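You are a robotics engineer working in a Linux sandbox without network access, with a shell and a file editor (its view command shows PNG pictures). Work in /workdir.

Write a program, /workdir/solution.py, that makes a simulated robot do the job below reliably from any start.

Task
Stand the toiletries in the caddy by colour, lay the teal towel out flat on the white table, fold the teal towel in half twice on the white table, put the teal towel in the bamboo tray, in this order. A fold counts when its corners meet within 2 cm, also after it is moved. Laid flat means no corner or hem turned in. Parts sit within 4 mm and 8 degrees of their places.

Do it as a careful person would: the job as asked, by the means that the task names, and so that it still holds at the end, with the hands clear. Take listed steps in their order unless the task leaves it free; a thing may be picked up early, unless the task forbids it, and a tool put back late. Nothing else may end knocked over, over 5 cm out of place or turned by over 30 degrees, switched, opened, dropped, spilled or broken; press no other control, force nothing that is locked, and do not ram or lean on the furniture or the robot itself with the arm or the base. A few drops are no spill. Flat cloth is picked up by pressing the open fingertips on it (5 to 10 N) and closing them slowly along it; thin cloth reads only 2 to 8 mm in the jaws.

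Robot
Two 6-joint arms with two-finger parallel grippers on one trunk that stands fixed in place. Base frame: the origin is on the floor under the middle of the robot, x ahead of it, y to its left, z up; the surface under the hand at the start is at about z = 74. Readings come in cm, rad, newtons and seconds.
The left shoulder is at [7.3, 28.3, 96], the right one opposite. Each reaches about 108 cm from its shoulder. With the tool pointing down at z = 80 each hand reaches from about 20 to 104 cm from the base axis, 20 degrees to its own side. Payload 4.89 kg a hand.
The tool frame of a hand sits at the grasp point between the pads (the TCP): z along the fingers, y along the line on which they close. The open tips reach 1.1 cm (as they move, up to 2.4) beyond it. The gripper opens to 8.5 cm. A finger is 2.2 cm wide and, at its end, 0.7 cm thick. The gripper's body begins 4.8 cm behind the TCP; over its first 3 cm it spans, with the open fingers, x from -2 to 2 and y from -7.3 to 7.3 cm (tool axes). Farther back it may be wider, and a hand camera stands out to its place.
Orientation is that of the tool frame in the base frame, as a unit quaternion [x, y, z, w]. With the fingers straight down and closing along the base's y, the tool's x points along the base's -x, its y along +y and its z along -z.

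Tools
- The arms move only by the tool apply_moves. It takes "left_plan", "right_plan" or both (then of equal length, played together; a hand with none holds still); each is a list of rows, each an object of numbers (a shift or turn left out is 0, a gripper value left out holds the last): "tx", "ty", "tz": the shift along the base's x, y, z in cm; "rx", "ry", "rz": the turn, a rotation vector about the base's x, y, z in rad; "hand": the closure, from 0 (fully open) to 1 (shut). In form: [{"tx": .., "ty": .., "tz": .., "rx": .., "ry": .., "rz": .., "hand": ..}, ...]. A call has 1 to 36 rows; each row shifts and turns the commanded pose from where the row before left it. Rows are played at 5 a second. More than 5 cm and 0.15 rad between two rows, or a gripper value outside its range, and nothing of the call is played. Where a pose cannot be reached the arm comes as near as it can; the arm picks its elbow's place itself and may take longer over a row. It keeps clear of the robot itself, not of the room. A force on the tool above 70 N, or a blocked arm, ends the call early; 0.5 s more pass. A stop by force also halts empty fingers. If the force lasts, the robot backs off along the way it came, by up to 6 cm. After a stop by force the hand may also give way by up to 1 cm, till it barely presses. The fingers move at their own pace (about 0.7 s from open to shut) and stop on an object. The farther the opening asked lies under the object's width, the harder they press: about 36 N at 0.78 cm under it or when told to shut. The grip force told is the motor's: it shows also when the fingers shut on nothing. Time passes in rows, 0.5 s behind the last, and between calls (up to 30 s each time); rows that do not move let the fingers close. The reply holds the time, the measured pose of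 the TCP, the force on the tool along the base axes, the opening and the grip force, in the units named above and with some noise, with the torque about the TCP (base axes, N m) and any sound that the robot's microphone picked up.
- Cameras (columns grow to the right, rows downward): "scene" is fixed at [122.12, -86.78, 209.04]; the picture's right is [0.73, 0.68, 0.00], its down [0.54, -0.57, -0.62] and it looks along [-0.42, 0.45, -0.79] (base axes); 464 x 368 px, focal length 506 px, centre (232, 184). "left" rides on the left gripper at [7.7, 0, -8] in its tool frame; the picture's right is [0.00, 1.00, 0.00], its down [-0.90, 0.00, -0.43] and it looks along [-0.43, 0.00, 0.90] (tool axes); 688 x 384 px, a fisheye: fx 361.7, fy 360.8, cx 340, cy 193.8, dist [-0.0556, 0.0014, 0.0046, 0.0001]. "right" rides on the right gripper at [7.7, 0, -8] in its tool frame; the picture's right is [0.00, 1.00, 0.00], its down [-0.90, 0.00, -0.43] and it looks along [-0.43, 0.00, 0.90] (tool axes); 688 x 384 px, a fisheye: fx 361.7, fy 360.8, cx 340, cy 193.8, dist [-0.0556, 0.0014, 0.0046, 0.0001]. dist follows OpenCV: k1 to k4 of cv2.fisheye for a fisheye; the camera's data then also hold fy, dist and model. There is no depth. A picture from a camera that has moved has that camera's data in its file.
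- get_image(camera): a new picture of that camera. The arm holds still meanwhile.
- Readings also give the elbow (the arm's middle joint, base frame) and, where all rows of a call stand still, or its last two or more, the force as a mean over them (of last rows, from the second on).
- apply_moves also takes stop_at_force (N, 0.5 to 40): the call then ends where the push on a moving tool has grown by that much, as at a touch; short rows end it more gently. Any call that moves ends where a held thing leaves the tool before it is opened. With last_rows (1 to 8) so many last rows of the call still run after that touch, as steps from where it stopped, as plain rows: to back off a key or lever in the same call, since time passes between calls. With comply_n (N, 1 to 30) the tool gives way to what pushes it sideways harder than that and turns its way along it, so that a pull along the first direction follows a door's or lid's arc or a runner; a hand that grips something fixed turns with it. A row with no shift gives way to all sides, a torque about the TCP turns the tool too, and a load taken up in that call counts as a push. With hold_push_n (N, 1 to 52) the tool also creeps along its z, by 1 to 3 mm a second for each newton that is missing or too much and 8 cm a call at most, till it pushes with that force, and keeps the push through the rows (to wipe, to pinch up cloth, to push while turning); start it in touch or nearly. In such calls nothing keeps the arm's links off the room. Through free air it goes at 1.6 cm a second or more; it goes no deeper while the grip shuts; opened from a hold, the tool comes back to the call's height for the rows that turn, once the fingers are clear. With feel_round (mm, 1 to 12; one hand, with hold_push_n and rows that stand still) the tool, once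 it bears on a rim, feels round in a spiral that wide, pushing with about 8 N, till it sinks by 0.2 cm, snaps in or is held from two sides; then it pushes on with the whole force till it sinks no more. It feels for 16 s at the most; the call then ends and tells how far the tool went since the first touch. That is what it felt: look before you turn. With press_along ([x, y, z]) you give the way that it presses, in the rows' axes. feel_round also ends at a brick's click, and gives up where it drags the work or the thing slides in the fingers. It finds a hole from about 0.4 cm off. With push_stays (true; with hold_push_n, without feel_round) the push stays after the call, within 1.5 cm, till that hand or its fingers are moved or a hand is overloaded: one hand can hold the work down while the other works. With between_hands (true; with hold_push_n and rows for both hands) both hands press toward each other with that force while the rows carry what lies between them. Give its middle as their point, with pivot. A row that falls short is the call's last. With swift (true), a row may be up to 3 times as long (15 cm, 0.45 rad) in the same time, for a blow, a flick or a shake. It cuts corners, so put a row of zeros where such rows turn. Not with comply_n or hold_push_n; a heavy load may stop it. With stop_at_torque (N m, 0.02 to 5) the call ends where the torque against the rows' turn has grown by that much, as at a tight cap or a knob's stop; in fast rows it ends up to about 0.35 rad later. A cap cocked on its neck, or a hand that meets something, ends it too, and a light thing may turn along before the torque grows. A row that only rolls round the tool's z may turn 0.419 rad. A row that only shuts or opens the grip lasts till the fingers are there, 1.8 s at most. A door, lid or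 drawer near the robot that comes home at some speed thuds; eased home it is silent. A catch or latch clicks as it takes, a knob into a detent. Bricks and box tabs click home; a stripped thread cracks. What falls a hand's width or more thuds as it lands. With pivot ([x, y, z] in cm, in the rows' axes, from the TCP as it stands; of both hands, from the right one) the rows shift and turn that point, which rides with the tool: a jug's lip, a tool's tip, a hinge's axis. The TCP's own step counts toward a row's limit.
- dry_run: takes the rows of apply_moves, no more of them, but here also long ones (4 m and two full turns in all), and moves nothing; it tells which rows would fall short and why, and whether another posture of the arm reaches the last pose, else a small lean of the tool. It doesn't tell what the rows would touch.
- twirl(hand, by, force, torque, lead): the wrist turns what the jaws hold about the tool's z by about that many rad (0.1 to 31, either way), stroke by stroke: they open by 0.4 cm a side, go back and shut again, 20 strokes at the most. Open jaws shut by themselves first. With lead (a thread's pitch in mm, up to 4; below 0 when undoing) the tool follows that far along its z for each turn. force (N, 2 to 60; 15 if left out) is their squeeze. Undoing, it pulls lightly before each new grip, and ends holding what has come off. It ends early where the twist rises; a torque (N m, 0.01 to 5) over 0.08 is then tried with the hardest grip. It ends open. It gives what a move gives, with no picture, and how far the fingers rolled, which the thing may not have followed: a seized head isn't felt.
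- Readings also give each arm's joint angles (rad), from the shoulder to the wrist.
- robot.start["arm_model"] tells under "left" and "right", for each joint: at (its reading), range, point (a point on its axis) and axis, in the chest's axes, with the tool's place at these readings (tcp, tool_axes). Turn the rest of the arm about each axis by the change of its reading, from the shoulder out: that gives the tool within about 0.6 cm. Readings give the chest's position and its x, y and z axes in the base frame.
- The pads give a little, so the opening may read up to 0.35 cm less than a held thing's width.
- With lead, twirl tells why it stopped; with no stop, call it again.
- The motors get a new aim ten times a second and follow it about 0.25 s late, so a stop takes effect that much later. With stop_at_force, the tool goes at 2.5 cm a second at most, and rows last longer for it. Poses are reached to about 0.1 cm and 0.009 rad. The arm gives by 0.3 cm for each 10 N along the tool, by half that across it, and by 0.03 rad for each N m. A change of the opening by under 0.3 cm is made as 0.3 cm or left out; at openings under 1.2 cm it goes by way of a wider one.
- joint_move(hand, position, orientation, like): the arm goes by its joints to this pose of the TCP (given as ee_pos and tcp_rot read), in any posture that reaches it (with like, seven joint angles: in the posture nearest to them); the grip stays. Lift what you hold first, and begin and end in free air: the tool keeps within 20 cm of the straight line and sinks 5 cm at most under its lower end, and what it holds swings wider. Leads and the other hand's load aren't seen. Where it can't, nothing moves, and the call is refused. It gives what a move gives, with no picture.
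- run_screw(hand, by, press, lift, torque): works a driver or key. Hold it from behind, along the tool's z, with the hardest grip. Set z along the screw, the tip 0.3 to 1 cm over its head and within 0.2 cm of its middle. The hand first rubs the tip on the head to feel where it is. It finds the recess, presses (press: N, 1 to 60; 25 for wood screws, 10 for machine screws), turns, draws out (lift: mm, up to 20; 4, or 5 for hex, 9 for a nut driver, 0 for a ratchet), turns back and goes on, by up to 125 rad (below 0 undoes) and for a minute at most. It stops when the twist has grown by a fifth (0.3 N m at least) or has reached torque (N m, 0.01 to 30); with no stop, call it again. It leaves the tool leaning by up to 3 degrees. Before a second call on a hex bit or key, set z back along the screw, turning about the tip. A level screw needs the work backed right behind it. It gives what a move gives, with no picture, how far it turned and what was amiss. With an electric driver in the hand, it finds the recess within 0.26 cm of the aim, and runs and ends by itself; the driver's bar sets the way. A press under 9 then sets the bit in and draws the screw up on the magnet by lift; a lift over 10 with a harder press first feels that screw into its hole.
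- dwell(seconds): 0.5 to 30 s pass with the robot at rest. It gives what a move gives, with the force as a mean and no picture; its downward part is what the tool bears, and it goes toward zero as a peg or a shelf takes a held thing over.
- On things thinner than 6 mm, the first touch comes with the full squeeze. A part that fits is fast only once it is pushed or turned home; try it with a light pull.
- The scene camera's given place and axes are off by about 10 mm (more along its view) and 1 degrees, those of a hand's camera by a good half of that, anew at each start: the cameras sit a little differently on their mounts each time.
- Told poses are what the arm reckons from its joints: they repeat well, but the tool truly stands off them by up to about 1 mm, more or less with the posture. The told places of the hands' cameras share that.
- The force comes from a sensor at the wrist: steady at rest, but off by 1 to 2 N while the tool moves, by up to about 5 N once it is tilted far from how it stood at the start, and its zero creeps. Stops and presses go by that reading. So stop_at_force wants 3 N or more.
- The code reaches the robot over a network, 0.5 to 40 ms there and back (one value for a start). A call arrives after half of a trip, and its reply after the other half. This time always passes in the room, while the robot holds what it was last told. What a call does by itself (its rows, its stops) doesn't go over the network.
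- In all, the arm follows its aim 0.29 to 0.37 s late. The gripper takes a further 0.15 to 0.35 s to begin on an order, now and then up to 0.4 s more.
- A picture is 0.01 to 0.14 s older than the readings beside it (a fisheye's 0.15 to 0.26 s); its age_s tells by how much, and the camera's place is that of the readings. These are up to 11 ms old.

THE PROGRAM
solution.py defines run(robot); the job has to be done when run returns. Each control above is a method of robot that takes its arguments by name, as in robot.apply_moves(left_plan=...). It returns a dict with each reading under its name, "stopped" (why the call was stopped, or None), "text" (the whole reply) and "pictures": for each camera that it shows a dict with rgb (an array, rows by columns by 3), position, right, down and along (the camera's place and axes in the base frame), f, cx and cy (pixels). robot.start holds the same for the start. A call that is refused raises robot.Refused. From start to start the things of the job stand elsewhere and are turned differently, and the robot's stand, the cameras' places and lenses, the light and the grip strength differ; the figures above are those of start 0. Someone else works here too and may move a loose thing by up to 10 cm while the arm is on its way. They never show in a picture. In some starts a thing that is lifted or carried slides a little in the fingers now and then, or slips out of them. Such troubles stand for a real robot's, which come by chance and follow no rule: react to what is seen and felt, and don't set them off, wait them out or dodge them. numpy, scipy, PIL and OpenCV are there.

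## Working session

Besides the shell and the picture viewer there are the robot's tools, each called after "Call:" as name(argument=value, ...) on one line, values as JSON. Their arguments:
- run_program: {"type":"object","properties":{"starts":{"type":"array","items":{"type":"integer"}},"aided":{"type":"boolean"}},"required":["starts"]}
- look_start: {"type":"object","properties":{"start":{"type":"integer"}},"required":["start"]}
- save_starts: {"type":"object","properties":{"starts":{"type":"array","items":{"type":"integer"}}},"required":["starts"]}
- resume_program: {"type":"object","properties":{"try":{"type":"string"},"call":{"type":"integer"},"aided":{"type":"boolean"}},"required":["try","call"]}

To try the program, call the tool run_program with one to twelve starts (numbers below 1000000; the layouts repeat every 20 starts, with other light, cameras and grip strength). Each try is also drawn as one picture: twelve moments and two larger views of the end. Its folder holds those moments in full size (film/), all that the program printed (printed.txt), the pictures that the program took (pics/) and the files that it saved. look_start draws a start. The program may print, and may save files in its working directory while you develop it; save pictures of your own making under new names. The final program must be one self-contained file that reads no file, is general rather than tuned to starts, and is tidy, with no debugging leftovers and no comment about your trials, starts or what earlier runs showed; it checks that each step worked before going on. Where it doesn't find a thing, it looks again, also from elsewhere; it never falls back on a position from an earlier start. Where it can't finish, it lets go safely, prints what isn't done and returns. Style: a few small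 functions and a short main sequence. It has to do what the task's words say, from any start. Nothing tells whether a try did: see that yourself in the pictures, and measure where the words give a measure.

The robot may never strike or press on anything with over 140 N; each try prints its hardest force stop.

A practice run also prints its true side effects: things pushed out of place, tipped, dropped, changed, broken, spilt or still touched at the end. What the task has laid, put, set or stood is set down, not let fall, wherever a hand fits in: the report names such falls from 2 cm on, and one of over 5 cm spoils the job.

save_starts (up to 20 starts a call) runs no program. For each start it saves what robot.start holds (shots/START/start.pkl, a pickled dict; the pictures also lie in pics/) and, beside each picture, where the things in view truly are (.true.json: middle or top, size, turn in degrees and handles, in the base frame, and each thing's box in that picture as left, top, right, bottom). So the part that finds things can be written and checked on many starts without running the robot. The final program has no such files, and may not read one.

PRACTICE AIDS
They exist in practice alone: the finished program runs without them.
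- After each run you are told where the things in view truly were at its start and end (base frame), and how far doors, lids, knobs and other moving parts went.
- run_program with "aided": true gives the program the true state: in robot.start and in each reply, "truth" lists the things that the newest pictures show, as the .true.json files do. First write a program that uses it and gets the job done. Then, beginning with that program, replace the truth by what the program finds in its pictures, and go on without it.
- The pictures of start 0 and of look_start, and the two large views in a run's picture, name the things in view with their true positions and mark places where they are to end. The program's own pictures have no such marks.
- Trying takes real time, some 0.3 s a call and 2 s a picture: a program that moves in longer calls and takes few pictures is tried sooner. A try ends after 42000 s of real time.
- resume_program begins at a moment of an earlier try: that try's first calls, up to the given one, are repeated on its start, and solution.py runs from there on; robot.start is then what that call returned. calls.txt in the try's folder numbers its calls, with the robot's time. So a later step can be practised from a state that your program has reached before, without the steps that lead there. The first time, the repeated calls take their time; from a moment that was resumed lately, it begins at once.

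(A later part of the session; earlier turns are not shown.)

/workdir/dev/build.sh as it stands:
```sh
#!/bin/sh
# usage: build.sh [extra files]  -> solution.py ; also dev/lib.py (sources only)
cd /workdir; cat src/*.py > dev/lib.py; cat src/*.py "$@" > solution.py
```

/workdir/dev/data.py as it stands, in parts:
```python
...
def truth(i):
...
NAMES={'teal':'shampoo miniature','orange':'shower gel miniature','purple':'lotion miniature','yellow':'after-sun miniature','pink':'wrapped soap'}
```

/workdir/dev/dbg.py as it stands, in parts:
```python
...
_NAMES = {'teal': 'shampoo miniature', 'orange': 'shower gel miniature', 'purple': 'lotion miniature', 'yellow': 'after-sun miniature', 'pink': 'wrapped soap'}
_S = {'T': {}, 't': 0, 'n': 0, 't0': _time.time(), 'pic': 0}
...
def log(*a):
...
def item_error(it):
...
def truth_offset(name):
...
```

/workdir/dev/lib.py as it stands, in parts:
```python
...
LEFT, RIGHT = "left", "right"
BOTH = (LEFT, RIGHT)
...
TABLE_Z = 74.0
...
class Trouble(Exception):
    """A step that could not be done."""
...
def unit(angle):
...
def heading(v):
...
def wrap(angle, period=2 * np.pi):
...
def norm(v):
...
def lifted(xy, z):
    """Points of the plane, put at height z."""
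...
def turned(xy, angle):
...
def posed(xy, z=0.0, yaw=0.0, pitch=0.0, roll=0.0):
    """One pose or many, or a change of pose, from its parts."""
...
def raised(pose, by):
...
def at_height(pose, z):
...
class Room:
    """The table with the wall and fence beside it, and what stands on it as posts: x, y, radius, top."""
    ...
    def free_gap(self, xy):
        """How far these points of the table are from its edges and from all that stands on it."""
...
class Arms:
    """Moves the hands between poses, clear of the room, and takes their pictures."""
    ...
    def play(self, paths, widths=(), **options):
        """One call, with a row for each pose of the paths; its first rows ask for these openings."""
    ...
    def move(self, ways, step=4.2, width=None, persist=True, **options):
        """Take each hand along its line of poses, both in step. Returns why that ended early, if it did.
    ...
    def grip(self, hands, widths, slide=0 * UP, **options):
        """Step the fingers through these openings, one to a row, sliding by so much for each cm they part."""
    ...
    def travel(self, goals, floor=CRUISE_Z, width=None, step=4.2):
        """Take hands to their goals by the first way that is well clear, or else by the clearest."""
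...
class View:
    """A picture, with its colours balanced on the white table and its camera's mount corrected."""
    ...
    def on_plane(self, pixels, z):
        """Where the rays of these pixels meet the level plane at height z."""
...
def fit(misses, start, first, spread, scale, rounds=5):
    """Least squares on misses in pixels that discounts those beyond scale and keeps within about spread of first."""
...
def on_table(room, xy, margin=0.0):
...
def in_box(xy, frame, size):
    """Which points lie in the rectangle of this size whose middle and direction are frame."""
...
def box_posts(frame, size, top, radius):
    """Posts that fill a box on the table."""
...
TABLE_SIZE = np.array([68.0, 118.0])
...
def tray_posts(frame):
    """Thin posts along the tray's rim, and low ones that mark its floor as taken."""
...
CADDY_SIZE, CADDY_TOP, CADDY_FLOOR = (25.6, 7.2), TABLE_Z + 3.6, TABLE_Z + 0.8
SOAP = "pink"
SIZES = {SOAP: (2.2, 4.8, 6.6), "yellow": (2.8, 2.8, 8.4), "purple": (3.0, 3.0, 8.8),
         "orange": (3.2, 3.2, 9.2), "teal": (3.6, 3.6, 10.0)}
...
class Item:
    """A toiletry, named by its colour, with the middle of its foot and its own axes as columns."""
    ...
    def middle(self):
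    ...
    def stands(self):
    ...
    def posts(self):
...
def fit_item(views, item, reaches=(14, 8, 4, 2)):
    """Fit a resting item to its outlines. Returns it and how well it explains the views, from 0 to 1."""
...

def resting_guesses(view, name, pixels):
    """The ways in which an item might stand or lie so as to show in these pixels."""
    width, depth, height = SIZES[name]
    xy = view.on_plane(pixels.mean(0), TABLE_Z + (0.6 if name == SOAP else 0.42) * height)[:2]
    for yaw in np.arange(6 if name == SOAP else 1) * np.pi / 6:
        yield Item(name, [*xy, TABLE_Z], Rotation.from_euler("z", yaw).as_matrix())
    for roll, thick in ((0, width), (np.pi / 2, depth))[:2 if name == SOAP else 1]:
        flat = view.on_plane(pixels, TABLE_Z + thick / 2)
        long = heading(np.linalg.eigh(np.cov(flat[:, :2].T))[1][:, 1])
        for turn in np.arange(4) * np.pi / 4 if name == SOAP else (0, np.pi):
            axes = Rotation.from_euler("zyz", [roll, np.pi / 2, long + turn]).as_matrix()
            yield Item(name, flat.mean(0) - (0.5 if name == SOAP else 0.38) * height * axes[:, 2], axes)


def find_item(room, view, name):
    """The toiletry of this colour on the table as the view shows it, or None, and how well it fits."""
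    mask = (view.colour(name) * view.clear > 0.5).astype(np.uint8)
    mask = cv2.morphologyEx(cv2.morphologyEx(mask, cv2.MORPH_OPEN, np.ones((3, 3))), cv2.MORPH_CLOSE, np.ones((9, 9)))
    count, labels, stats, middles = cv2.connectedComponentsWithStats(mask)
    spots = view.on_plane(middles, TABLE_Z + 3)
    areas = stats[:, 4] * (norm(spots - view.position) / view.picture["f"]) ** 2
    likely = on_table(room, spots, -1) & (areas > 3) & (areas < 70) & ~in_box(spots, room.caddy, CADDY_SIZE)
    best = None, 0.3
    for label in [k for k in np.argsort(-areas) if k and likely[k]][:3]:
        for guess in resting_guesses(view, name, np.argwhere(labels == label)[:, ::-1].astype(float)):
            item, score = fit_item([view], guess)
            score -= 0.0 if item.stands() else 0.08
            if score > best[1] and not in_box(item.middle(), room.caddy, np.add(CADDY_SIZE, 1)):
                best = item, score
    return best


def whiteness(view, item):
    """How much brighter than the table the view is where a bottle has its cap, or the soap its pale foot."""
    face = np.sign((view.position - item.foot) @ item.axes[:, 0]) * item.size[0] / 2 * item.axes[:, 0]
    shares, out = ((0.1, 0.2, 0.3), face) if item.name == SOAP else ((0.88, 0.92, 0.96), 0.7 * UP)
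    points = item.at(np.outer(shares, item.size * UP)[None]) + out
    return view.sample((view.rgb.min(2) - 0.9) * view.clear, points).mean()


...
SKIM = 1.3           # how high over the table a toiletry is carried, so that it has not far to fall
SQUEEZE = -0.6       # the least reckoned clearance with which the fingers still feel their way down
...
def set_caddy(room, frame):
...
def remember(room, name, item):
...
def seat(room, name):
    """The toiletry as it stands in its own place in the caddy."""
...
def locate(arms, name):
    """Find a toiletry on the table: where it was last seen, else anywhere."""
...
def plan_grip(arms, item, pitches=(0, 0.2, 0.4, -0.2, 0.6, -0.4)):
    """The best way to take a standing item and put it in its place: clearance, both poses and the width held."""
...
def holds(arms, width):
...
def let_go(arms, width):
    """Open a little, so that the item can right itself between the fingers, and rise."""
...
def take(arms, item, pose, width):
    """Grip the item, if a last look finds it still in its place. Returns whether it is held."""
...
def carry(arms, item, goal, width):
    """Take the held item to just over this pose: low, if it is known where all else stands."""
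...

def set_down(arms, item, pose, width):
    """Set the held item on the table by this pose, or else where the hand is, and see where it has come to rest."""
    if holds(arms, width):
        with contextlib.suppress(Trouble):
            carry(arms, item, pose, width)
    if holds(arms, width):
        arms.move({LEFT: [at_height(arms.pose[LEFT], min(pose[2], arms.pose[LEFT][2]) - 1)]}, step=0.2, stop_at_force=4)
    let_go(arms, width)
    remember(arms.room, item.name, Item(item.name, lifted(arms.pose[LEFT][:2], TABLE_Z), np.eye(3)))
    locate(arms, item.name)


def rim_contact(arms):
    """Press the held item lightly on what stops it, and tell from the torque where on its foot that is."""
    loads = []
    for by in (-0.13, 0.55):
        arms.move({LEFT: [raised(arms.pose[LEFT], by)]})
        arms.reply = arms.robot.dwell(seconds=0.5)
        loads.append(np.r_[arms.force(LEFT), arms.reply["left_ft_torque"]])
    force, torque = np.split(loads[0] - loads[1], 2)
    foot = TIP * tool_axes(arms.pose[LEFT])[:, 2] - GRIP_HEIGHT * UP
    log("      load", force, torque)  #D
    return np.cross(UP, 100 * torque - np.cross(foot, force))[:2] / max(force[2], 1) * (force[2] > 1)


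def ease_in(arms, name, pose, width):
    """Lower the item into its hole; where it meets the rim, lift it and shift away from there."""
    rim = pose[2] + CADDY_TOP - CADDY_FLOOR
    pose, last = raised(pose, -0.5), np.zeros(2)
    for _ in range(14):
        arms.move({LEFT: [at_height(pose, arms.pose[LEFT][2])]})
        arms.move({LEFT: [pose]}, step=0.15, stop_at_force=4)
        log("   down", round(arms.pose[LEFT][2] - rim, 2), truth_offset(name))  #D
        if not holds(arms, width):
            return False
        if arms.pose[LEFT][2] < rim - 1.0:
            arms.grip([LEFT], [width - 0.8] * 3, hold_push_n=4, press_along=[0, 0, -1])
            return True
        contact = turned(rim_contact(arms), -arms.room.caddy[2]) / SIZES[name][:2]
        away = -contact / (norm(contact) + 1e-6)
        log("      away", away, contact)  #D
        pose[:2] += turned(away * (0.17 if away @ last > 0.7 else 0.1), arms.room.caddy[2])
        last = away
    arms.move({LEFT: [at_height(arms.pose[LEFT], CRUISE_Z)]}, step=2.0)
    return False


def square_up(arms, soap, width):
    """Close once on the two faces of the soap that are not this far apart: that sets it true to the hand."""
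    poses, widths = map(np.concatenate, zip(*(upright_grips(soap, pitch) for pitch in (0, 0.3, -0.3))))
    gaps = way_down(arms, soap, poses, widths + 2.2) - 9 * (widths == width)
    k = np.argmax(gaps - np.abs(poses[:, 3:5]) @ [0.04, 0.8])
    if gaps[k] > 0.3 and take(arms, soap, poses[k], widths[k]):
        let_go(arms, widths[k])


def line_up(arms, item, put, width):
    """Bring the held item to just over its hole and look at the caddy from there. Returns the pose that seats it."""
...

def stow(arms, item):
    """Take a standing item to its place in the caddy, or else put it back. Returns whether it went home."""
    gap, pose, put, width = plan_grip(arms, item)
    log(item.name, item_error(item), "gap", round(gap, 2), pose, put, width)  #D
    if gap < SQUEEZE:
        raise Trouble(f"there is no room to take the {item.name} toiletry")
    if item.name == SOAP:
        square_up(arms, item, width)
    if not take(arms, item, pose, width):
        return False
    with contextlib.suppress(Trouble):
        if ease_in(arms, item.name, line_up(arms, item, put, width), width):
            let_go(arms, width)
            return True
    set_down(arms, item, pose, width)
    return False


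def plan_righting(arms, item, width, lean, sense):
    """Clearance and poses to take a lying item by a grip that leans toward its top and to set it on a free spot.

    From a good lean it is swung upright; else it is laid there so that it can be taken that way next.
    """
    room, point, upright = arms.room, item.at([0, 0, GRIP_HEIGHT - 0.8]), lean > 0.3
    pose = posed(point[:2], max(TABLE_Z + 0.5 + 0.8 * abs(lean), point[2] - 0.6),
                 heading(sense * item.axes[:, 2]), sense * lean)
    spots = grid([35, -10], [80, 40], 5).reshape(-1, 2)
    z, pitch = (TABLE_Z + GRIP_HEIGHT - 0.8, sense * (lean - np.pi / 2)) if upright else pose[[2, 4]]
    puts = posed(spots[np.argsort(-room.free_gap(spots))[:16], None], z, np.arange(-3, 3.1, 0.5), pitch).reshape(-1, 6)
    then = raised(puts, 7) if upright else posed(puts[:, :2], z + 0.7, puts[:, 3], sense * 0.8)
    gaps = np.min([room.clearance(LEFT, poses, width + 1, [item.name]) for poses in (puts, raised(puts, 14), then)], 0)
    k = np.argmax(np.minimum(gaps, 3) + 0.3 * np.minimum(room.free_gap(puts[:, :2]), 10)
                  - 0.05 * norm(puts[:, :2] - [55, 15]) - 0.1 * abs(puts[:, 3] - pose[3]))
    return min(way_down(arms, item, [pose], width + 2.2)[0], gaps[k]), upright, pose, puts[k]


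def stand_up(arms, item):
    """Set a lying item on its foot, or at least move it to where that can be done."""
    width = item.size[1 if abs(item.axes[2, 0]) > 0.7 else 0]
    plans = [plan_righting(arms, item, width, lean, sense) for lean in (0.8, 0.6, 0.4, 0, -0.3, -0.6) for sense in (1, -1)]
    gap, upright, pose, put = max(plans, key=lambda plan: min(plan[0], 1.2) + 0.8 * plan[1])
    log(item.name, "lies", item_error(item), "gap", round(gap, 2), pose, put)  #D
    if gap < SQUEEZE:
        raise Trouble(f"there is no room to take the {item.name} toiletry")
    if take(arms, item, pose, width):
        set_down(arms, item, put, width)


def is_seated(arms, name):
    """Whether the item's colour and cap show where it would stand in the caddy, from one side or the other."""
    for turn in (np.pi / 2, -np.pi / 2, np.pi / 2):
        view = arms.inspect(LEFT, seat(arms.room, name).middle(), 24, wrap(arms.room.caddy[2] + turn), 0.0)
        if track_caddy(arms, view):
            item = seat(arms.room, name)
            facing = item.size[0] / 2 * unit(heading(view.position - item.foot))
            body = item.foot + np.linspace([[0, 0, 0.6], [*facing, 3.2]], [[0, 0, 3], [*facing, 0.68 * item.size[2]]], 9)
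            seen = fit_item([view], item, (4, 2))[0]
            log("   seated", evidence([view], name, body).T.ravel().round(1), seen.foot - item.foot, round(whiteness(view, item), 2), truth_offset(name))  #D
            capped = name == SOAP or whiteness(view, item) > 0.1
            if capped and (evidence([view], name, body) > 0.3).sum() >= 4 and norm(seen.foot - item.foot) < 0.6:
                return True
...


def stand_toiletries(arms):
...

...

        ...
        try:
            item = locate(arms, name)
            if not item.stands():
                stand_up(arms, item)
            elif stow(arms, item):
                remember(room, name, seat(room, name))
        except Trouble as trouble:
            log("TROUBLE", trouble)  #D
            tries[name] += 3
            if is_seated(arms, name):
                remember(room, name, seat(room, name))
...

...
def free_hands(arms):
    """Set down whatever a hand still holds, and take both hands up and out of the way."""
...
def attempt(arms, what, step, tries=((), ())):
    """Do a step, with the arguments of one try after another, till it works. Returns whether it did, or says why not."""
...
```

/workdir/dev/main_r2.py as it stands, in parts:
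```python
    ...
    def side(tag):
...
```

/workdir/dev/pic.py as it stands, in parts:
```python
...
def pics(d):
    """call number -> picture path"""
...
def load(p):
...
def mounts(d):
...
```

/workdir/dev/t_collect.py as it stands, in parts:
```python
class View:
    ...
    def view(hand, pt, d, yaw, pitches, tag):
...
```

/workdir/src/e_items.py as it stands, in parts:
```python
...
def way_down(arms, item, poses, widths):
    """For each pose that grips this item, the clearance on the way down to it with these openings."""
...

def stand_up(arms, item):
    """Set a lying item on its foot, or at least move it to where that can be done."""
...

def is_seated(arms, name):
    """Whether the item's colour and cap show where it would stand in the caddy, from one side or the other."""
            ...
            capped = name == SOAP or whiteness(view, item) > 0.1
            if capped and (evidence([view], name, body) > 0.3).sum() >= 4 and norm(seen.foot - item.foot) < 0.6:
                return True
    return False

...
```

```bash
cd /workdir && python3 - <<'E'
p='/workdir/src/d_find.py'; s=open(p).read()
s=s.replace('''def resting_guesses(view, name, pixels):
    """The ways in which an item might stand or lie so as to show in these pixels."""''','''def resting_guesses(view, name, pixels, ground):
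    """The ways in which an item might stand or lie at this height so as to show in these pixels."""''')
s=s.replace('''    xy = view.on_plane(pixels.mean(0), TABLE_Z + (0.6 if name == SOAP else 0.42) * height)[:2]''','''    xy = view.on_plane(pixels.mean(0), ground + (0.6 if name == SOAP else 0.42) * height)[:2]''')
s=s.replace('''yield Item(name, [*xy, TABLE_Z], Rotation''','''yield Item(name, [*xy, ground], Rotation''')
s=s.replace('''flat = view.on_plane(pixels, TABLE_Z + thick / 2)''','''flat = view.on_plane(pixels, ground + thick / 2)''')
old=s[s.index('    likely = on_table(room, spots, -1)'):s.index('def whiteness(')]
new='''    likely = on_table(room, spots, -1) & (areas > 3) & (areas < 70)
    patches = [k for k in np.lexsort([-areas, in_box(spots, room.caddy, CADDY_SIZE)]) if k and likely[k]][:3]
    best = None, 0.3
    for label, ground in itertools.product(patches, (TABLE_Z, CADDY_TOP)):
        if ground == TABLE_Z or in_box(spots[label], room.caddy, np.add(CADDY_SIZE, 8)):
            for guess in resting_guesses(view, name, np.argwhere(labels == label)[:, ::-1].astype(float), ground):
                item, score = fit_item([view], guess)
                score -= 0.08 * (not item.stands()) + 0.05 * (ground == CADDY_TOP)
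                if score > best[1] and in_box(item.middle(), room.caddy, np.add(CADDY_SIZE, 1)) == (ground == CADDY_TOP):
                    best = item, score
    return best


'''
s=s.replace(old,new).replace('"""The toiletry of this colour on the table as the view shows it, or None, and how well it fits."""','"""The toiletry of this colour, loose on the table or on the caddy, as the view shows it, or None; and its fit."""')
open(p,'w').write(s)

p='/workdir/src/e_items.py'; s=open(p).read()
old=s[s.index('def set_down('):s.index('def rim_contact(')]
new='''def set_down(arms, item, pose, width):
    """Set the held item on the table by this pose, or else where the hand is, feeling for the table."""
    if holds(arms, width):
        with contextlib.suppress(Trouble):
            carry(arms, item, pose, width)
    if holds(arms, width):
        arms.move({LEFT: [at_height(arms.pose[LEFT], min(pose[2], arms.pose[LEFT][2]) - 1)]}, step=0.2, stop_at_force=4)


def leave(arms, name, width):
    """Let the item go and see where it has come to rest: in its place, or elsewhere."""
    room, below = arms.room, lifted(arms.pose[LEFT][:2], TABLE_Z)
    remember(room, name, Item(name, below, np.eye(3)))
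    let_go(arms, width)
    if in_box(below, room.caddy, np.add(CADDY_SIZE, 3)) and is_seated(arms, name):
        remember(room, name, seat(room, name))
    else:
        locate(arms, name)


'''
s=s.replace(old,new)
old=s[s.index('def ease_in('):s.index('def square_up(')]
new='''def ease_in(arms, name, pose, width):
    """Lower the item into its hole; where it meets the rim, lift it and shift away from there."""
    rim, shift, last = pose[2] + CADDY_TOP - CADDY_FLOOR, np.zeros(2), np.zeros(2)
    for _ in range(10):
        aim = pose + posed(turned(shift, arms.room.caddy[2]), -0.5)
        arms.move({LEFT: [at_height(aim, arms.pose[LEFT][2])]})
        arms.move({LEFT: [aim]}, step=0.15, stop_at_force=4)
        log("   down", round(arms.pose[LEFT][2] - rim, 2), truth_offset(name))  #D
        if not holds(arms, width) or arms.pose[LEFT][2] > rim + 0.8:
            break
        if arms.pose[LEFT][2] < rim - 1.0:
            return arms.grip([LEFT], [width - 0.8] * 3, hold_push_n=4, press_along=[0, 0, -1])
        contact = turned(rim_contact(arms), -arms.room.caddy[2]) / SIZES[name][:2]
        away = -contact / (norm(contact) + 1e-6)
        log("      away", away, contact)  #D
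        shift, last = 0.7 * shift + away * (0.17 if away @ last > 0.7 else 0.1), away
    arms.move({LEFT: [raised(arms.pose[LEFT], 2 * SKIM * holds(arms, width))]}, step=1.5)
    raise Trouble(f"the {name} toiletry has slid in the fingers or does not find its hole")


'''
s=s.replace(old,new)
old=s[s.index('def stow('):s.index('def plan_righting(')]
new='''def stow(arms, item):
    """Take a standing item to its place in the caddy, or else put it back."""
    gap, pose, put, width = plan_grip(arms, item)
    log(item.name, item_error(item), "gap", round(gap, 2), pose, put, width)  #D
    if gap < SQUEEZE:
        raise Trouble(f"there is no room to take the {item.name} toiletry")
    if item.name == SOAP:
        square_up(arms, item, width)
    if take(arms, item, pose, width):
        try:
            ease_in(arms, item.name, line_up(arms, item, put, width), width)
        except Trouble:
            set_down(arms, item, pose, width)
        leave(arms, item.name, width)


'''
s=s.replace(old,new)
s=s.replace('''        set_down(arms, item, put, width)
''','''        set_down(arms, item, put, width)
        leave(arms, item.name, width)
''')
old=s[s.index('        try:\n            item = locate(arms, name)'):]
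new='''        try:
            item = locate(arms, name)
            (stow if item.stands() else stand_up)(arms, item)
        except Trouble as trouble:
            log("TROUBLE", trouble)  #D
            tries[name] += 3
            if is_seated(arms, name):
                remember(room, name, seat(room, name))
'''
s=s.replace(old,new)
s=s.replace('''            seen = fit_item([view], item, (4, 2))[0]
''','''            seen, score = fit_item([view], item, (4, 2))
''').replace('''            capped = name == SOAP or whiteness(view, item) > 0.1
            if capped and''','''            top_fits = score > 0.2 if name == SOAP else whiteness(view, item) > 0.1
            if top_fits and''').replace("the item's colour and cap show where","the item's colour and top show where").replace("round(whiteness(view, item), 2), truth","round(whiteness(view, item), 2), round(score, 2), truth")
open(p,'w').write(s)
E
sh dev/build.sh; cat > dev/t_36.py <<'E'
import sys,glob,re,json; sys.path.insert(0,'/workdir/dev')
from lib import *
import lib
from pic import pics,load,mounts
from data import truth,NAMES
lib.log=lambda *a:None
from multiprocessing import Pool
def one(d):
    out=[]; P=pics(d); M=mounts(d); s=int(d.split('start')[1]); T=truth(s); c=T['caddy']
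    room=Room(); room.caddy=np.r_[c['centre'][:2],np.radians(c['yaw'])]
    tb=[t for n,t in T.items() if 'table' in n][0]; c=np.array(tb.get('centre',tb.get('top'))[:2]); room.low=c-TABLE_SIZE/2; room.high=c+TABLE_SIZE/2
    for k,p in P.items():
        if 'left' in p and k<160:
            v=View(load(p),M['left'])
            for n in SIZES:
                it,sc=find_item(room,v,n)
                if it and in_box(it.middle(),room.caddy,np.add(CADDY_SIZE,1)): out.append((d[-11:],k,n,round(sc,2),it.stands(),turned(it.middle()[:2]-room.caddy[:2],-room.caddy[2]).round(1)))
    return out
if __name__=='__main__':
    for x in sum(Pool(2).map(one,sorted(glob.glob('/workdir/runs/044_start*'))),[]): print(x)
E
python3 dev/t_36.py
```

```text
('044_start18', 89, 'pink', np.float64(0.35), np.True_, array([ 9.8, -0.1]))
('044_start29', 113, 'yellow', np.float64(0.33), np.True_, array([ 4.9, -0. ]))
('044_start29', 117, 'purple', np.float64(0.47), np.True_, array([-0., -0.]))
('044_start29', 141, 'yellow', np.float64(0.47), np.True_, array([ 5., -0.]))
('044_start29', 141, 'purple', np.float64(0.39), np.True_, array([ 0. , -0.1]))
('044_start60', 79, 'yellow', np.float64(0.45), np.True_, array([ 4.9, -0.1]))
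('044_start60', 108, 'yellow', np.float64(0.31), np.True_, array([ 4.9, -0.1]))
('044_start60', 112, 'purple', np.float64(0.33), np.False_, array([-1.5,  2.4]))
('044_start72', 84, 'pink', np.float64(0.41), np.True_, array([10. , -1.5]))
('044_start75', 123, 'pink', np.float64(0.35), np.False_, array([ 7.3, -0.1]))
('044_start75', 149, 'yellow', np.float64(0.31), np.True_, array([ 4.9, -0.2]))
('044_start75', 149, 'purple', np.float64(0.47), np.True_, array([ 0.1, -0.1]))
('044_start87', 111, 'pink', np.float64(0.3), np.True_, array([10.2, -1.5]))
('044_start87', 140, 'yellow', np.float64(0.31), np.True_, array([ 5., -0.]))
('/044_start9', 78, 'yellow', np.float64(0.37), np.True_, array([ 5.1, -0. ]))
('/044_start9', 108, 'yellow', np.float64(0.39), np.True_, array([ 5. , -0.1]))
('/044_start9', 112, 'purple', np.float64(0.47), np.True_, array([-0.1, -0.1]))
('/044_start9', 137, 'yellow', np.float64(0.32), np.True_, array([5.2, 0.1]))
('/044_start9', 137, 'purple', np.float64(0.45), np.True_, array([-0.1, -0.1]))
```

```bash
cd /workdir && python3 - <<'E'
p='/workdir/src/e_items.py'; s=open(p).read()
s=s.replace('''    if in_box(below, room.caddy, np.add(CADDY_SIZE, 3)) and is_seated(arms, name):
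        remember(room, name, seat(room, name))
    else:
        locate(arms, name)
''','''    if not (in_box(below, room.caddy, np.add(CADDY_SIZE, 3)) and seen_seated(arms, name)):
        locate(arms, name)
''')
s=s.replace('''            (stow if item.stands() else stand_up)(arms, item)
''','''            if not (in_box(item.foot, room.caddy, CADDY_SIZE) and seen_seated(arms, name)):
                (stow if item.stands() else stand_up)(arms, item)
''').replace('''            if is_seated(arms, name):
                remember(room, name, seat(room, name))
''','''            seen_seated(arms, name)
''').replace('def is_seated(','def seen_seated(').replace('''norm(seen.foot - item.foot) < 0.6:
                return True''','''norm(seen.foot - item.foot) < 0.6:
                remember(arms.room, name, item)
                return True''').replace('''"""Whether the item's colour and top show where it would stand in the caddy, from one side or the other."""''','''"""Whether the item's colour and top show in its place in the caddy, from either side. If so, that is noted."""''')
s=s.replace('''def stand_up(arms, item):''','''def draw_clear(arms, item):
    """With the shut fingertips on it, draw a lying item a little way from what it lies against."""
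    room, middle, ways = arms.room, item.middle(), unit(np.arange(24) * np.pi / 12)
    room.posts.pop(item.name)
    away = ways[np.argmax(room.free_gap(middle[:2] + 2 * ways))]
    poses = np.array([posed(middle[:2] - 0.5 * away, middle[2] + 1, wrap(heading(away) + turn)) for turn in (0, np.pi)])
    gaps = way_down(arms, item, poses, 0)
    pose = poses[np.argmax(gaps - 0.1 * np.abs(poses[:, 3]))]
    log("   clear", gaps, pose)  #D
    remember(room, item.name, item)
    if gaps.max() < SQUEEZE:
        raise Trouble(f"there is no room to take the {item.name} toiletry")
    arms.travel({LEFT: raised(pose, 6)}, width=0)
    arms.move({LEFT: [raised(pose, -0.5)]}, step=0.2, stop_at_force=3)
    arms.move({LEFT: [arms.pose[LEFT] + posed(2.6 * away, up) for up in (0, 1)]}, step=0.25)
    let_go(arms, 0)


def stand_up(arms, item):''')
s=s.replace('''    if gap < SQUEEZE:
        raise Trouble(f"there is no room to take the {item.name} toiletry")
    if take(arms, item, pose, width):
        set_down(''','''    if gap < -0.2:
        draw_clear(arms, item)
    elif take(arms, item, pose, width):
        set_down(''')
open(p,'w').write(s)
p='/workdir/src/i_main.py'; s=open(p).read()
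s=s.replace('is_seated','seen_seated'); open(p,'w').write(s)
E
grep -e "no room" -e " lies " -e DROPPED runs/043_start94/log.txt runs/043_start98/log.txt | cut -c1-200; tail -3 runs/043_start94/calls.txt runs/043_start98/calls.txt; cat dev/main_r5.py | head -30
```

```text
runs/043_start94/log.txt:76/111 DROPPED pink [48.9  24.25 91.   -0.39  0.2  -0.  ]
runs/043_start94/log.txt:99/150 DROPPED yellow [42.34 23.77 91.   -0.52  0.   -0.  ]
runs/043_start94/log.txt:112/166 purple lies [ 0.02 -0.07  0.  ] tilt90 gap 0.4 [57.68 26.47 74.9   2.57 -0.4   0.  ] [55.   10.   77.4  -1.    1.17  0.  ]
runs/043_start94/log.txt:174/277 DROPPED teal [45.21 41.76 91.   -0.15 -0.4  -0.  ]
runs/043_start94/log.txt:195/302 pink lies [-0.02 -0.06 -0.  ] tilt90 gap -1.66 [47.1  29.94 74.82 -1.76 -0.4   0.  ] [70.   15.   77.4  -1.5   1.17  0.  ]
runs/043_start94/log.txt:195/302 TROUBLE there is no room to take the pink toiletry
runs/043_start94/log.txt:223/339 yellow lies [-0.19  0.   -0.  ] tilt90 gap 1.6 [56.91 -3.95 75.14  0.07  0.8   0.  ] [70.   20.   77.4   0.   -0.77  0.  ]
runs/043_start94/log.txt:279/430 teal lies [-0.   -0.16 -0.  ] tilt90 gap 1.6 [60.67 44.91 75.2  -1.03  0.8   0.  ] [55.   15.   77.4  -1.5  -0.77  0.  ]
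runs/043_start94/log.txt:368/573 pink lies [-0.03 -0.08 -0.  ] tilt90 gap -0.68 [47.09 29.91 74.82 -1.76 -0.4   0.  ] [65.   15.   77.4  -1.5   1.17  0.  ]
runs/043_start94/log.txt:368/573 TROUBLE there is no room to take the pink toiletry
runs/043_start94/log.txt:392/605 pink lies [ 0.   -0.08 -0.  ] tilt90 gap -0.66 [47.12 29.92 74.82 -1.76 -0.4   0.  ] [65.   15.   77.4  -1.5   1.17  0.  ]
runs/043_start94/log.txt:392/605 TROUBLE there is no room to take the pink toiletry
runs/043_start94/log.txt:419/640 pink lies [-0.01 -0.07 -0.  ] tilt90 gap -0.66 [47.11 29.92 74.82 -1.76 -0.4   0.  ] [65.   15.   77.4  -1.5   1.17  0.  ]
runs/043_start94/log.txt:419/640 TROUBLE there is no room to take the pink toiletry
runs/043_start94/log.txt:443/672 pink lies [-0.01 -0.08 -0.  ] tilt90 gap -0.67 [47.11 29.91 74.82 -1.76 -0.4   0.  ] [65.   15.   77.4  -1.5   1.17  0.  ]
runs/043_start94/log.txt:443/672 TROUBLE there is no room to take the pink toiletry
runs/043_start94/log.txt:467/704 pink lies [-0.01 -0.09 -0.  ] tilt90 gap -0.65 [47.11 29.91 74.82 -1.76 -0.4   0.  ] [65.   15.   77.4  -1.5   1.17  0.  ]
runs/043_start94/log.txt:467/704 TROUBLE there is no room to take the pink toiletry
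runs/043_start98/log.txt:76/115 DROPPED pink [51.69 42.48 91.    0.2  -0.4  -0.  ]
runs/043_start98/log.txt:95/145 DROPPED yellow [43.62 31.76 91.    0.    0.    0.  ]
runs/043_start98/log.txt:184/290 DROPPED teal [50.72 32.28 91.   -1.05  0.2  -0.  ]
runs/043_start98/log.txt:211/338 DROPPED pink [50.99 45.76 91.    0.05 -0.39 -0.  ]
runs/043_start98/log.txt:225/354 yellow lies [-0.07  0.11 -0.  ] tilt90 gap -1.0 [43.53 22.09 75.14 -0.1   0.8   0.  ] [65.   15.   77.4   0.5  -0.77  0.  ]
runs/043_start98/log.txt:225/354 TROUBLE there is no room to take the yellow toiletry
runs/043_start98/log.txt:286/458 pink lies [-0.01  0.04 -0.  ] tilt90 gap 0.73 [57.79 44.43 75.8  -0.15  0.8   0.  ] [65.   15.   77.4   1.   -0.77  0.  ]
runs/043_start98/log.txt:309/497 pink lies [ 0.   -0.02 -0.  ] tilt90 gap 0.04 [57.4  44.47 75.8  -0.11  0.8   0.  ] [65.   15.   77.4   1.   -0.77  0.  ]
runs/043_start98/log.txt:373/611 yellow lies [-0.06  0.08 -0.  ] tilt90 gap -1.04 [43.54 22.05 75.14 -0.09  0.8   0.  ] [65.   15.   77.4   1.   -0.77  0.  ]
runs/043_start98/log.txt:373/611 TROUBLE there is no room to take the yellow toiletry
runs/043_start98/log.txt:397/650 yellow lies [-0.08  0.08 -0.  ] tilt90 gap -1.05 [43.52 22.05 75.14 -0.09  0.8   0.  ] [65.   15.   77.4   1.   -0.77  0.  ]
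runs/043_start98/log.txt:397/650 TROUBLE there is no room to take the yellow toiletry
runs/043_start98/log.txt:424/694 yellow lies [-0.09  0.08 -0.  ] tilt90 gap -1.0 [43.52 22.05 75.14 -0.09  0.8   0.  ] [65.   15.   77.4   1.   -0.77  0.  ]
runs/043_start98/log.txt:424/694 TROUBLE there is no room to take the yellow toiletry
runs/043_start98/log.txt:448/733 yellow lies [-0.05  0.09 -0.  ] tilt90 gap -1.02 [43.56 22.06 75.14 -0.1   0.8   0.  ] [65.   15.   77.4   1.   -0.77  0.  ]
runs/043_start98/log.txt:448/733 TROUBLE there is no room to take the yellow toiletry
runs/043_start98/log.txt:472/773 yellow lies [-0.08  0.1  -0.  ] tilt90 gap -1.02 [43.52 22.07 75.14 -0.1   0.8   0.  ] [65.   15.   77.4   1.   -0.77  0.  ]
runs/043_start98/log.txt:472/773 TROUBLE there is no room to take the yellow toiletry
_rec = rec
def rec(tag, **more):
    _rec(tag, **more); C = towel_truth()[_X['order']]; R = np.c_[turned(C[:, :2] - C[0, :2], -_X['u']) * [1, _X['v']], C[:, 2] - 74]
    print(_S['n'], tag, 'c0', g1(C[0, :2]), 'x', g1(R[1:, 0]), 'y', g1(R[1:, 1]), 'z', g1(R[:, 2]), 'w', g1(more.get('w', [])), 'g', g1(more.get('g', [])), more.get('roll', ''), more.get('pitch', ''))
def run(robot):
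    arms = resumed(robot); cloth = see_towel(arms)
    if '1' in STEPS:
        fold_over(arms, cloth, FIRST_FOLD, T1, T2); cloth = see_towel(arms); rec('1done')
    if '2' in STEPS:
        fold_over(arms, cloth, SECOND_FOLD, T2, T1); cloth = see_towel(arms); rec('2done'); views(arms, cloth, '2', (2,))
    if '3' in STEPS:
        if STEPS == '3': _X.update(order=list(np.argsort(towel_truth()[:, 2])), u=T2, v=np.sign(np.sin(T1 - T2)))
        put_in_tray(arms, cloth, T2 + np.pi); arms.grip(BOTH, [OPEN]); arms.look(RIGHT); cloth.middle = arms.room.tray[:2]; views(arms, cloth, '3', (2,)); rec('3done')tail: option used in invalid context -- 3
```

```bash
cd /workdir && cat > dev/mkres3.py <<'E'
import sys; sys.path.insert(0,'/workdir/dev')
import numpy as np
from pic import mounts
from data import truth
rows=[]
for d in sys.argv[1:]:
    M=mounts('/workdir/runs/'+d); T=truth(int(d.split('start')[1])); tb=[t for n,t in T.items() if 'table' in n][0]; c=T['caddy']
    rows.append(dict(left=M['left'].tolist(),right=M['right'].tolist(),table=tb.get('centre',tb.get('top'))[:2],caddy=[*c['centre'][:2],float(np.radians(c['yaw']))]))
print(f'''

_ROWS = {rows}
def resumed(robot):
    arms = Arms(robot, Room()); room = arms.room; robot.get_image(camera='scene')
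    r = min(_ROWS, key=lambda r: norm(np.subtract(r['caddy'][:2], _S['T']['caddy']['centre'][:2])))
    c = np.array(r['table']); room.low, room.high = c - TABLE_SIZE / 2, c + TABLE_SIZE / 2
    room.tray = np.r_[c - [15, 37.5], -np.pi / 2]; room.posts['tray'] = tray_posts(room.tray); room.posts['vase'] = np.array([[*(c + [25, 45]), 7.0, TABLE_Z + 15.5]])
    room.posts['towel'] = box_posts(np.r_[c - [20, 8], 0], (22, 28), TABLE_Z - 2, 3.0)
    arms.mount = {{h: np.array(r[h]) for h in BOTH}}; set_caddy(room, np.array(r['caddy']))
    return arms
def run(robot):
    arms = resumed(robot)
    for name in SIZES:
        t = _S['T'].get(_NAMES[name])
        remember(arms.room, name, seat(arms.room, name) if t and in_box(np.array(t['centre']), arms.room.caddy, CADDY_SIZE) else t and Item(name, [*t['centre'][:2], 74], np.eye(3)))
    attempt(arms, "standing", stand_toiletries, [()])
    free_hands(arms)
''')
E
python3 dev/mkres3.py 043_start94 043_start98 > dev/main_r6.py && sh dev/build.sh dev/main_r6.py dev/dbg.py && python3 -c "import solution"
```

```text
(no output)
```

Call:
resume_program(try="043_start98", call=373, aided=true)

```text
start 98: the program ran to its end; ended at 955 s after 206 calls; force stops 0; side effects: guest soap was dropped, not set down; guest shampoo was dropped, not set down; picture: runs/045_start98/film.png
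truly, at the start (base frame, cm): caddy middle [45.3, 37.3, 75.8], turned 89.0 degrees; shampoo miniature middle [63.8, 43.8, 79.0], turned -124.0 degrees; shower gel miniature middle [62.3, 27.2, 78.6], turned 53.0 degrees; lotion miniature middle [68.7, 8.4, 78.4], turned -4.0 degrees; after-sun miniature middle [41.3, 17.1, 78.2], turned 111.0 degrees; wrapped soap middle [74.8, 24.5, 77.3], turned -31.0 degrees; teal towel middle [49.2, -9.2, 76.1], its own corners [[43.7, 0.8, 74.5], [41.0, -10.1, 74.5], [40.0, -21.0, 74.6], [45.9, -1.0, 79.2]], 28% lying open; white table top [65.0, -5.0, 74.0], turned -90.0 degrees; bamboo tray top [50.0, -42.5, 74.5], turned -90.0 degrees; round vase middle [90.0, 40.0, 81.6], turned -90.0 degrees; bamboo tray middle [50.0, -42.5, 75.2], turned -90.0 degrees
truly, at the end (base frame, cm): caddy middle [45.3, 37.3, 75.8], turned 89.0 degrees; shampoo miniature middle [45.2, 27.3, 79.8], turned -178.0 degrees; shower gel miniature middle [45.2, 32.3, 79.4], turned 113.0 degrees; lotion miniature middle [45.2, 37.3, 79.2], turned -4.0 degrees; after-sun miniature middle [45.4, 42.3, 79.0], turned 36.0 degrees; wrapped soap middle [45.4, 47.3, 78.1], turned -92.0 degrees; teal towel middle [49.2, -9.2, 76.1], its own corners [[43.7, 0.8, 74.5], [41.0, -10.1, 74.5], [40.0, -21.0, 74.6], [45.9, -1.0, 79.2]], 28% lying open; white table top [65.0, -5.0, 74.0], turned -90.0 degrees; bamboo tray top [50.0, -42.5, 74.5], turned -90.0 degrees; bamboo tray middle [50.0, -42.5, 75.2], turned -90.0 degrees
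```

Call:
resume_program(try="043_start94", call=368, aided=true)

```text
start 94: the program ran to its end; ended at 1005 s after 223 calls; force stops 0; side effects: none; picture: runs/046_start94/film.png
truly, at the start (base frame, cm): caddy middle [38.6, 25.8, 75.8], turned -98.0 degrees; shampoo miniature middle [49.2, 46.4, 79.0], turned 36.0 degrees; shower gel miniature middle [63.6, 18.8, 78.6], turned -164.0 degrees; lotion miniature middle [52.3, 23.4, 78.4], turned 63.0 degrees; after-sun miniature middle [50.7, 29.2, 78.2], turned -147.0 degrees; wrapped soap middle [71.9, 40.4, 77.3], turned -139.0 degrees; teal towel middle [46.5, -10.5, 76.0], its own corners [[44.8, 0.8, 74.5], [38.9, -7.9, 74.7], [33.7, -19.9, 74.4], [48.7, -2.3, 80.0]], 28% lying open; white table top [65.0, -5.0, 74.0], turned -90.0 degrees; bamboo tray top [50.0, -42.5, 74.5], turned -90.0 degrees; round vase middle [90.0, 40.0, 81.6], turned -90.0 degrees; bamboo tray middle [50.0, -42.5, 75.2], turned -90.0 degrees
truly, at the end (base frame, cm): caddy middle [38.6, 25.8, 75.8], turned -98.0 degrees; shampoo miniature middle [40.0, 35.7, 79.8], turned -84.0 degrees; shower gel miniature middle [39.4, 30.8, 79.4], turned -164.0 degrees; lotion miniature middle [38.6, 25.7, 79.2], turned 119.0 degrees; after-sun miniature middle [37.9, 20.8, 79.0], turned 169.0 degrees; wrapped soap middle [47.6, 29.8, 75.1], turned -93.0 degrees; teal towel middle [46.5, -10.5, 76.0], its own corners [[44.8, 0.8, 74.5], [38.9, -7.9, 74.7], [33.7, -19.9, 74.4], [48.7, -2.3, 80.0]], 28% lying open; white table top [65.0, -5.0, 74.0], turned -90.0 degrees; bamboo tray top [50.0, -42.5, 74.5], turned -90.0 degrees; bamboo tray middle [50.0, -42.5, 75.2], turned -90.0 degrees
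Not done: standing, as the pink toiletry would not go into the caddy.
```

```bash
cd /workdir && grep -v both runs/045_start98/log.txt | cut -c1-180; echo; grep -v both runs/046_start94/log.txt | cut -c1-180; tail -n 30 runs/046_start94/calls.txt | cut -c1-200
```

```text
13/624 yellow lies [-0.06  0.1  -0.  ] tilt90 gap -1.02 [43.54 22.07 75.14 -0.09  0.8   0.  ] [65.   15.   77.4   1.   -0.77  0.  ]
13/624    clear [0.6 0.6] [44.34 22.5  76.4  -1.57  0.    0.  ]
31/659 yellow lies [-0.05  0.04 -0.  ] tilt90 gap -1.21 [43.56 22.32 75.14 -0.1   0.8   0.  ] [65.   15.   77.4   1.   -0.77  0.  ]
31/659    clear [0.36 0.36] [44.35 22.74 76.4   1.57  0.    0.  ]
49/693 yellow lies [-0.08  0.02 -0.  ] tilt90 gap -1.2 [43.53 22.3  75.14 -0.1   0.8   0.  ] [65.   15.   77.4   1.   -0.77  0.  ]
49/693    clear [0.38 0.38] [44.32 22.72 76.4   1.57  0.    0.  ]
67/727 yellow lies [-0.05  0.04 -0.  ] tilt90 gap -1.22 [43.55 22.32 75.14 -0.09  0.8   0.  ] [65.   15.   77.4   1.   -0.77  0.  ]
67/727    clear [0.35 0.35] [44.35 22.74 76.4   1.57  0.    0.  ]
85/761 yellow lies [-0.06 -0.01 -0.  ] tilt90 gap 1.6 [37.44 22.15 74.8   0.05  0.    0.  ] [65.  15.  74.8  0.   0.   0. ]
89/766    over 0.69 [-0.12  0.   -0.  ] tilt90
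91/774    grip 2.8 2.8
93/782    carried [6 6 6 6 1 1 1 1 1 1 1 1 1 1 1 1 1 1 1 1 1 1 1 1 1 1] 2.8 [65.08 15.07 79.43  0.01 -0.01  0.  ]
120/816 yellow lies [-0.12  0.01 -0.  ] tilt90 gap 1.6 [65.08 14.7  75.14  0.01  0.8   0.  ] [50.   15.   77.4   0.   -0.77  0.  ]
124/821    over 0.69 [-0.14  0.02 -0.  ] tilt90
126/828    grip 2.76 2.8
128/831 !! stopped stopped in row 14 (left hand): the held thing left the tool; the commanded pose is now the measured one
128/831    carried [1 1 1 1 1 1 1 1 1 1 1 1 1 1] 2.04 [52.84 14.93 79.53  0.01 -0.48 -0.  ]
154/860 yellow lies [-0.14  0.04 -0.  ] tilt90 gap 1.6 [58.66 15.21 75.14  0.03  0.8   0.  ] [70.    5.   77.4   0.5  -0.77  0.  ]
158/865    over 0.68 [-0.12  0.05 -0.  ] tilt90
160/872    grip 2.76 2.8
162/876    carried [1 1 1 1 1 1 1 1 1 1 1 1 1 1] 2.76 [70.08  4.97 79.59  0.5  -0.77 -0.  ]
181/900 yellow [0.06 0.04 0.  ] gap 1.6 [69.86  4.84 78.2  -1.31  0.    0.  ] [45.39 42.3  79.   -1.31  0.    0.  ] 2.8
185/904    over 0.64 [ 0.05 -0.01  0.  ]
187/911    grip 2.8 2.8
190/920    carried [1 1 1 1 1 1 1 1 1 1 1 1 1 1 1 1 1 1 1 1 1 1 1 1 1 1 1 1 1 6 6 6 6 6 6] 2.8 [45.41 42.34 84.46 -1.31  0.    0.  ]
193/922    look 2.6 [43]
193/922    caddy 43 [-0.01  0.01  0.07]
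196/932    down -2.82 (array([ 0.  , -0.01,  0.8 ]), 0, '')
203/948    caddy 71 [-0.   -0.    0.05]
203/948    seated [-0.9  0.   1.   1.   1.   1.   1.   1.   1.  -1.  -1.  -1.  -1.  -1.  -1.  -0.2  1.   1. ] [-0.25  0.1   0.  ] 0.29 0.31 (array([ 0.  , -0.01,  0.8 ]), 0, '')
206/955 wall 756

13/590 pink lies [ 0.   -0.08 -0.  ] tilt90 gap -0.62 [47.12 29.91 74.82 -1.76 -0.4   0.  ] [60.   15.   77.4  -1.5   1.17  0.  ]
13/590    clear [1.36 1.07] [46.62 29.95 76.1  -0.26  0.    0.  ]
31/626 pink lies [ 0.01 -0.11 -0.  ] tilt90 gap -0.6 [47.13 29.89 74.82 -1.76 -0.4   0.  ] [60.   15.   77.4  -1.5   1.17  0.  ]
31/626    clear [1.37 1.06] [46.63 29.92 76.1  -0.26  0.    0.  ]
49/661 pink lies [ 0.02 -0.07 -0.  ] tilt90 gap -0.61 [47.13 29.93 74.82 -1.76 -0.4   0.  ] [60.   15.   77.4  -1.5   1.17  0.  ]
49/661    clear [1.35 1.08] [46.63 29.96 76.1  -0.26  0.    0.  ]
67/697 pink lies [-0.06 -0.08 -0.  ] tilt90 gap -0.59 [47.16 29.91 74.82 -1.76 -0.4   0.  ] [60.   15.   77.4  -1.5   1.17  0.  ]
67/697    clear [1.35 1.07] [46.66 29.94 76.1  -0.26  0.    0.  ]
85/733 pink lies [-0.02 -0.1  -0.  ] tilt90 gap -0.55 [47.2  29.9  74.82 -1.76 -0.4   0.  ] [60.   15.   77.4  -1.5   1.17  0.  ]
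85/733    clear [1.35 1.06] [46.7  29.93 76.1  -0.26  0.    0.  ]
103/769 pink lies [ 0.02 -0.1  -0.  ] tilt90 gap -0.51 [47.24 29.9  74.82 -1.76 -0.4   0.  ] [60.   15.   77.4  -1.5   1.17  0.  ]
103/769    clear [1.34 1.06] [46.74 29.93 76.1  -0.26  0.    0.  ]
121/804 pink lies [-0.07 -0.11 -0.  ] tilt90 gap -0.5 [47.25 29.89 74.82 -1.76 -0.4   0.  ] [60.   15.   77.4  -1.5   1.17  0.  ]
121/804    clear [1.35 1.06] [46.74 29.92 76.1  -0.26  0.    0.  ]
139/840 pink lies [-0.03 -0.1  -0.  ] tilt90 gap -0.48 [47.28 29.9  74.82 -1.75 -0.4   0.  ] [60.   15.   77.4  -1.5   1.17  0.  ]
139/840    clear [1.34 1.06] [46.78 29.93 76.1  -0.26  0.    0.  ]
157/875 pink lies [ 0.01 -0.04 -0.  ] tilt90 gap -0.42 [47.33 29.86 74.82 -1.76 -0.4   0.  ] [60.   15.   77.4  -1.5   1.17  0.  ]
157/875    clear [1.35 1.04] [46.83 29.89 76.1  -0.26  0.    0.  ]
175/911 pink lies [-0.07 -0.03 -0.  ] tilt90 gap -0.41 [47.35 29.87 74.82 -1.76 -0.4   0.  ] [60.   15.   77.4  -1.5   1.17  0.  ]
175/911    clear [1.34 1.04] [46.85 29.9  76.1  -0.26  0.    0.  ]
193/945 pink lies [-0.04 -0.07 -0.  ] tilt90 gap -0.27 [47.48 29.83 74.82 -1.76 -0.4   0.  ] [60.   15.   77.4  -1.5   1.17  0.  ]
193/945    clear [1.34 1.02] [46.98 29.86 76.1  -0.26  0.    0.  ]
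211/980 pink lies [-0.02 -0.08 -0.  ] tilt90 gap -0.25 [47.5  29.81 74.82 -1.76 -0.4   0.  ] [60.   15.   77.4  -1.5   1.17  0.  ]
211/980    clear [1.35 1.01] [46.99 29.85 76.1  -0.26  0.    0.  ]
217/1000 TROUBLE standing the pink toiletry would not go into the caddy
223/1005 wall 866
562 947.5 s dry_run
563 950.1 s apply_moves
564 957.3 s apply_moves
565 960.9 s apply_moves
566 963.1 s apply_moves
567 965.1 s apply_moves
568 965.2 s dry_run
569 967.6 s apply_moves
570 968.8 s dwell
571 968.8 s get_image
572 970.0 s dry_run
573 973.0 s apply_moves
574 974.1 s dwell
575 974.2 s get_image
576 976.5 s dry_run
577 978.9 s apply_moves
578 980.0 s dwell
579 980.0 s get_image
580 982.1 s dry_run
581 984.7 s apply_moves
582 991.6 s apply_moves
583 995.2 s apply_moves
584 997.6 s apply_moves
585 999.6 s apply_moves
586 1000.7 s dwell
587 1000.7 s dry_run
588 1002.5 s apply_moves
589 1003.5 s dwell
590 1003.6 s dry_run
591 1004.8 s apply_moves
```

```bash
cd /workdir && python3 - <<'E'
p='/workdir/src/e_items.py'; s=open(p).read()
s=s.replace('''    arms.move({LEFT: [arms.pose[LEFT] + posed(2.6 * away, up) for up in (0, 1)]}, step=0.25)
''','''    slide = posed(np.outer(np.clip(np.arange(-1, 3.5, 0.25), 0, 2.6), away))
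    arms.play({LEFT: arms.pose[LEFT] + slide}, hold_push_n=4, press_along=[0, 0, -1])
''')
open(p,'w').write(s)
E
sh dev/build.sh dev/main_r6.py dev/dbg.py && python3 -c "import solution"
```

```text
(no output)
```

Call:
resume_program(try="043_start94", call=368, aided=true)

```text
start 94: the program ran to its end; ended at 734 s after 90 calls; force stops 0; side effects: none; picture: runs/047_start94/film.png
truly, at the start (base frame, cm): caddy middle [38.6, 25.8, 75.8], turned -98.0 degrees; shampoo miniature middle [49.2, 46.4, 79.0], turned 36.0 degrees; shower gel miniature middle [63.6, 18.8, 78.6], turned -164.0 degrees; lotion miniature middle [52.3, 23.4, 78.4], turned 63.0 degrees; after-sun miniature middle [50.7, 29.2, 78.2], turned -147.0 degrees; wrapped soap middle [71.9, 40.4, 77.3], turned -139.0 degrees; teal towel middle [46.5, -10.5, 76.0], its own corners [[44.8, 0.8, 74.5], [38.9, -7.9, 74.7], [33.7, -19.9, 74.4], [48.7, -2.3, 80.0]], 28% lying open; white table top [65.0, -5.0, 74.0], turned -90.0 degrees; bamboo tray top [50.0, -42.5, 74.5], turned -90.0 degrees; round vase middle [90.0, 40.0, 81.6], turned -90.0 degrees; bamboo tray middle [50.0, -42.5, 75.2], turned -90.0 degrees
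truly, at the end (base frame, cm): caddy middle [38.6, 25.8, 75.8], turned -98.0 degrees; shampoo miniature middle [40.0, 35.7, 79.8], turned -84.0 degrees; shower gel miniature middle [39.4, 30.8, 79.4], turned -164.0 degrees; lotion miniature middle [38.6, 25.7, 79.2], turned 119.0 degrees; after-sun miniature middle [37.9, 20.8, 79.0], turned 169.0 degrees; wrapped soap middle [37.1, 15.9, 78.1], turned -99.0 degrees; teal towel middle [46.5, -10.5, 76.0], its own corners [[44.8, 0.8, 74.5], [38.9, -7.9, 74.7], [33.7, -19.9, 74.4], [48.7, -2.3, 80.0]], 28% lying open; white table top [65.0, -5.0, 74.0], turned -90.0 degrees; bamboo tray top [50.0, -42.5, 74.5], turned -90.0 degrees; bamboo tray middle [50.0, -42.5, 75.2], turned -90.0 degrees
```

Call:
resume_program(try="043_start98", call=373, aided=true)

```text
start 98: the program ran to its end; ended at 916 s after 202 calls; force stops 0; side effects: guest soap was dropped, not set down; guest shampoo was dropped, not set down; picture: runs/048_start98/film.png
truly, at the start (base frame, cm): caddy middle [45.3, 37.3, 75.8], turned 89.0 degrees; shampoo miniature middle [63.8, 43.8, 79.0], turned -124.0 degrees; shower gel miniature middle [62.3, 27.2, 78.6], turned 53.0 degrees; lotion miniature middle [68.7, 8.4, 78.4], turned -4.0 degrees; after-sun miniature middle [41.3, 17.1, 78.2], turned 111.0 degrees; wrapped soap middle [74.8, 24.5, 77.3], turned -31.0 degrees; teal towel middle [49.2, -9.2, 76.1], its own corners [[43.7, 0.8, 74.5], [41.0, -10.1, 74.5], [40.0, -21.0, 74.6], [45.9, -1.0, 79.2]], 28% lying open; white table top [65.0, -5.0, 74.0], turned -90.0 degrees; bamboo tray top [50.0, -42.5, 74.5], turned -90.0 degrees; round vase middle [90.0, 40.0, 81.6], turned -90.0 degrees; bamboo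 tray middle [50.0, -42.5, 75.2], turned -90.0 degrees
truly, at the end (base frame, cm): caddy middle [45.3, 37.3, 75.8], turned 89.0 degrees; shampoo miniature middle [45.2, 27.3, 79.8], turned -178.0 degrees; shower gel miniature middle [45.2, 32.3, 79.4], turned 113.0 degrees; lotion miniature middle [45.2, 37.3, 79.2], turned -4.0 degrees; after-sun miniature middle [45.3, 42.2, 79.0], turned 24.0 degrees; wrapped soap middle [45.4, 47.3, 78.1], turned -92.0 degrees; teal towel middle [49.2, -9.2, 76.1], its own corners [[43.7, 0.8, 74.5], [41.0, -10.1, 74.5], [40.0, -21.0, 74.6], [45.9, -1.0, 79.2]], 28% lying open; white table top [65.0, -5.0, 74.0], turned -90.0 degrees; bamboo tray top [50.0, -42.5, 74.5], turned -90.0 degrees; bamboo tray middle [50.0, -42.5, 75.2], turned -90.0 degrees
```

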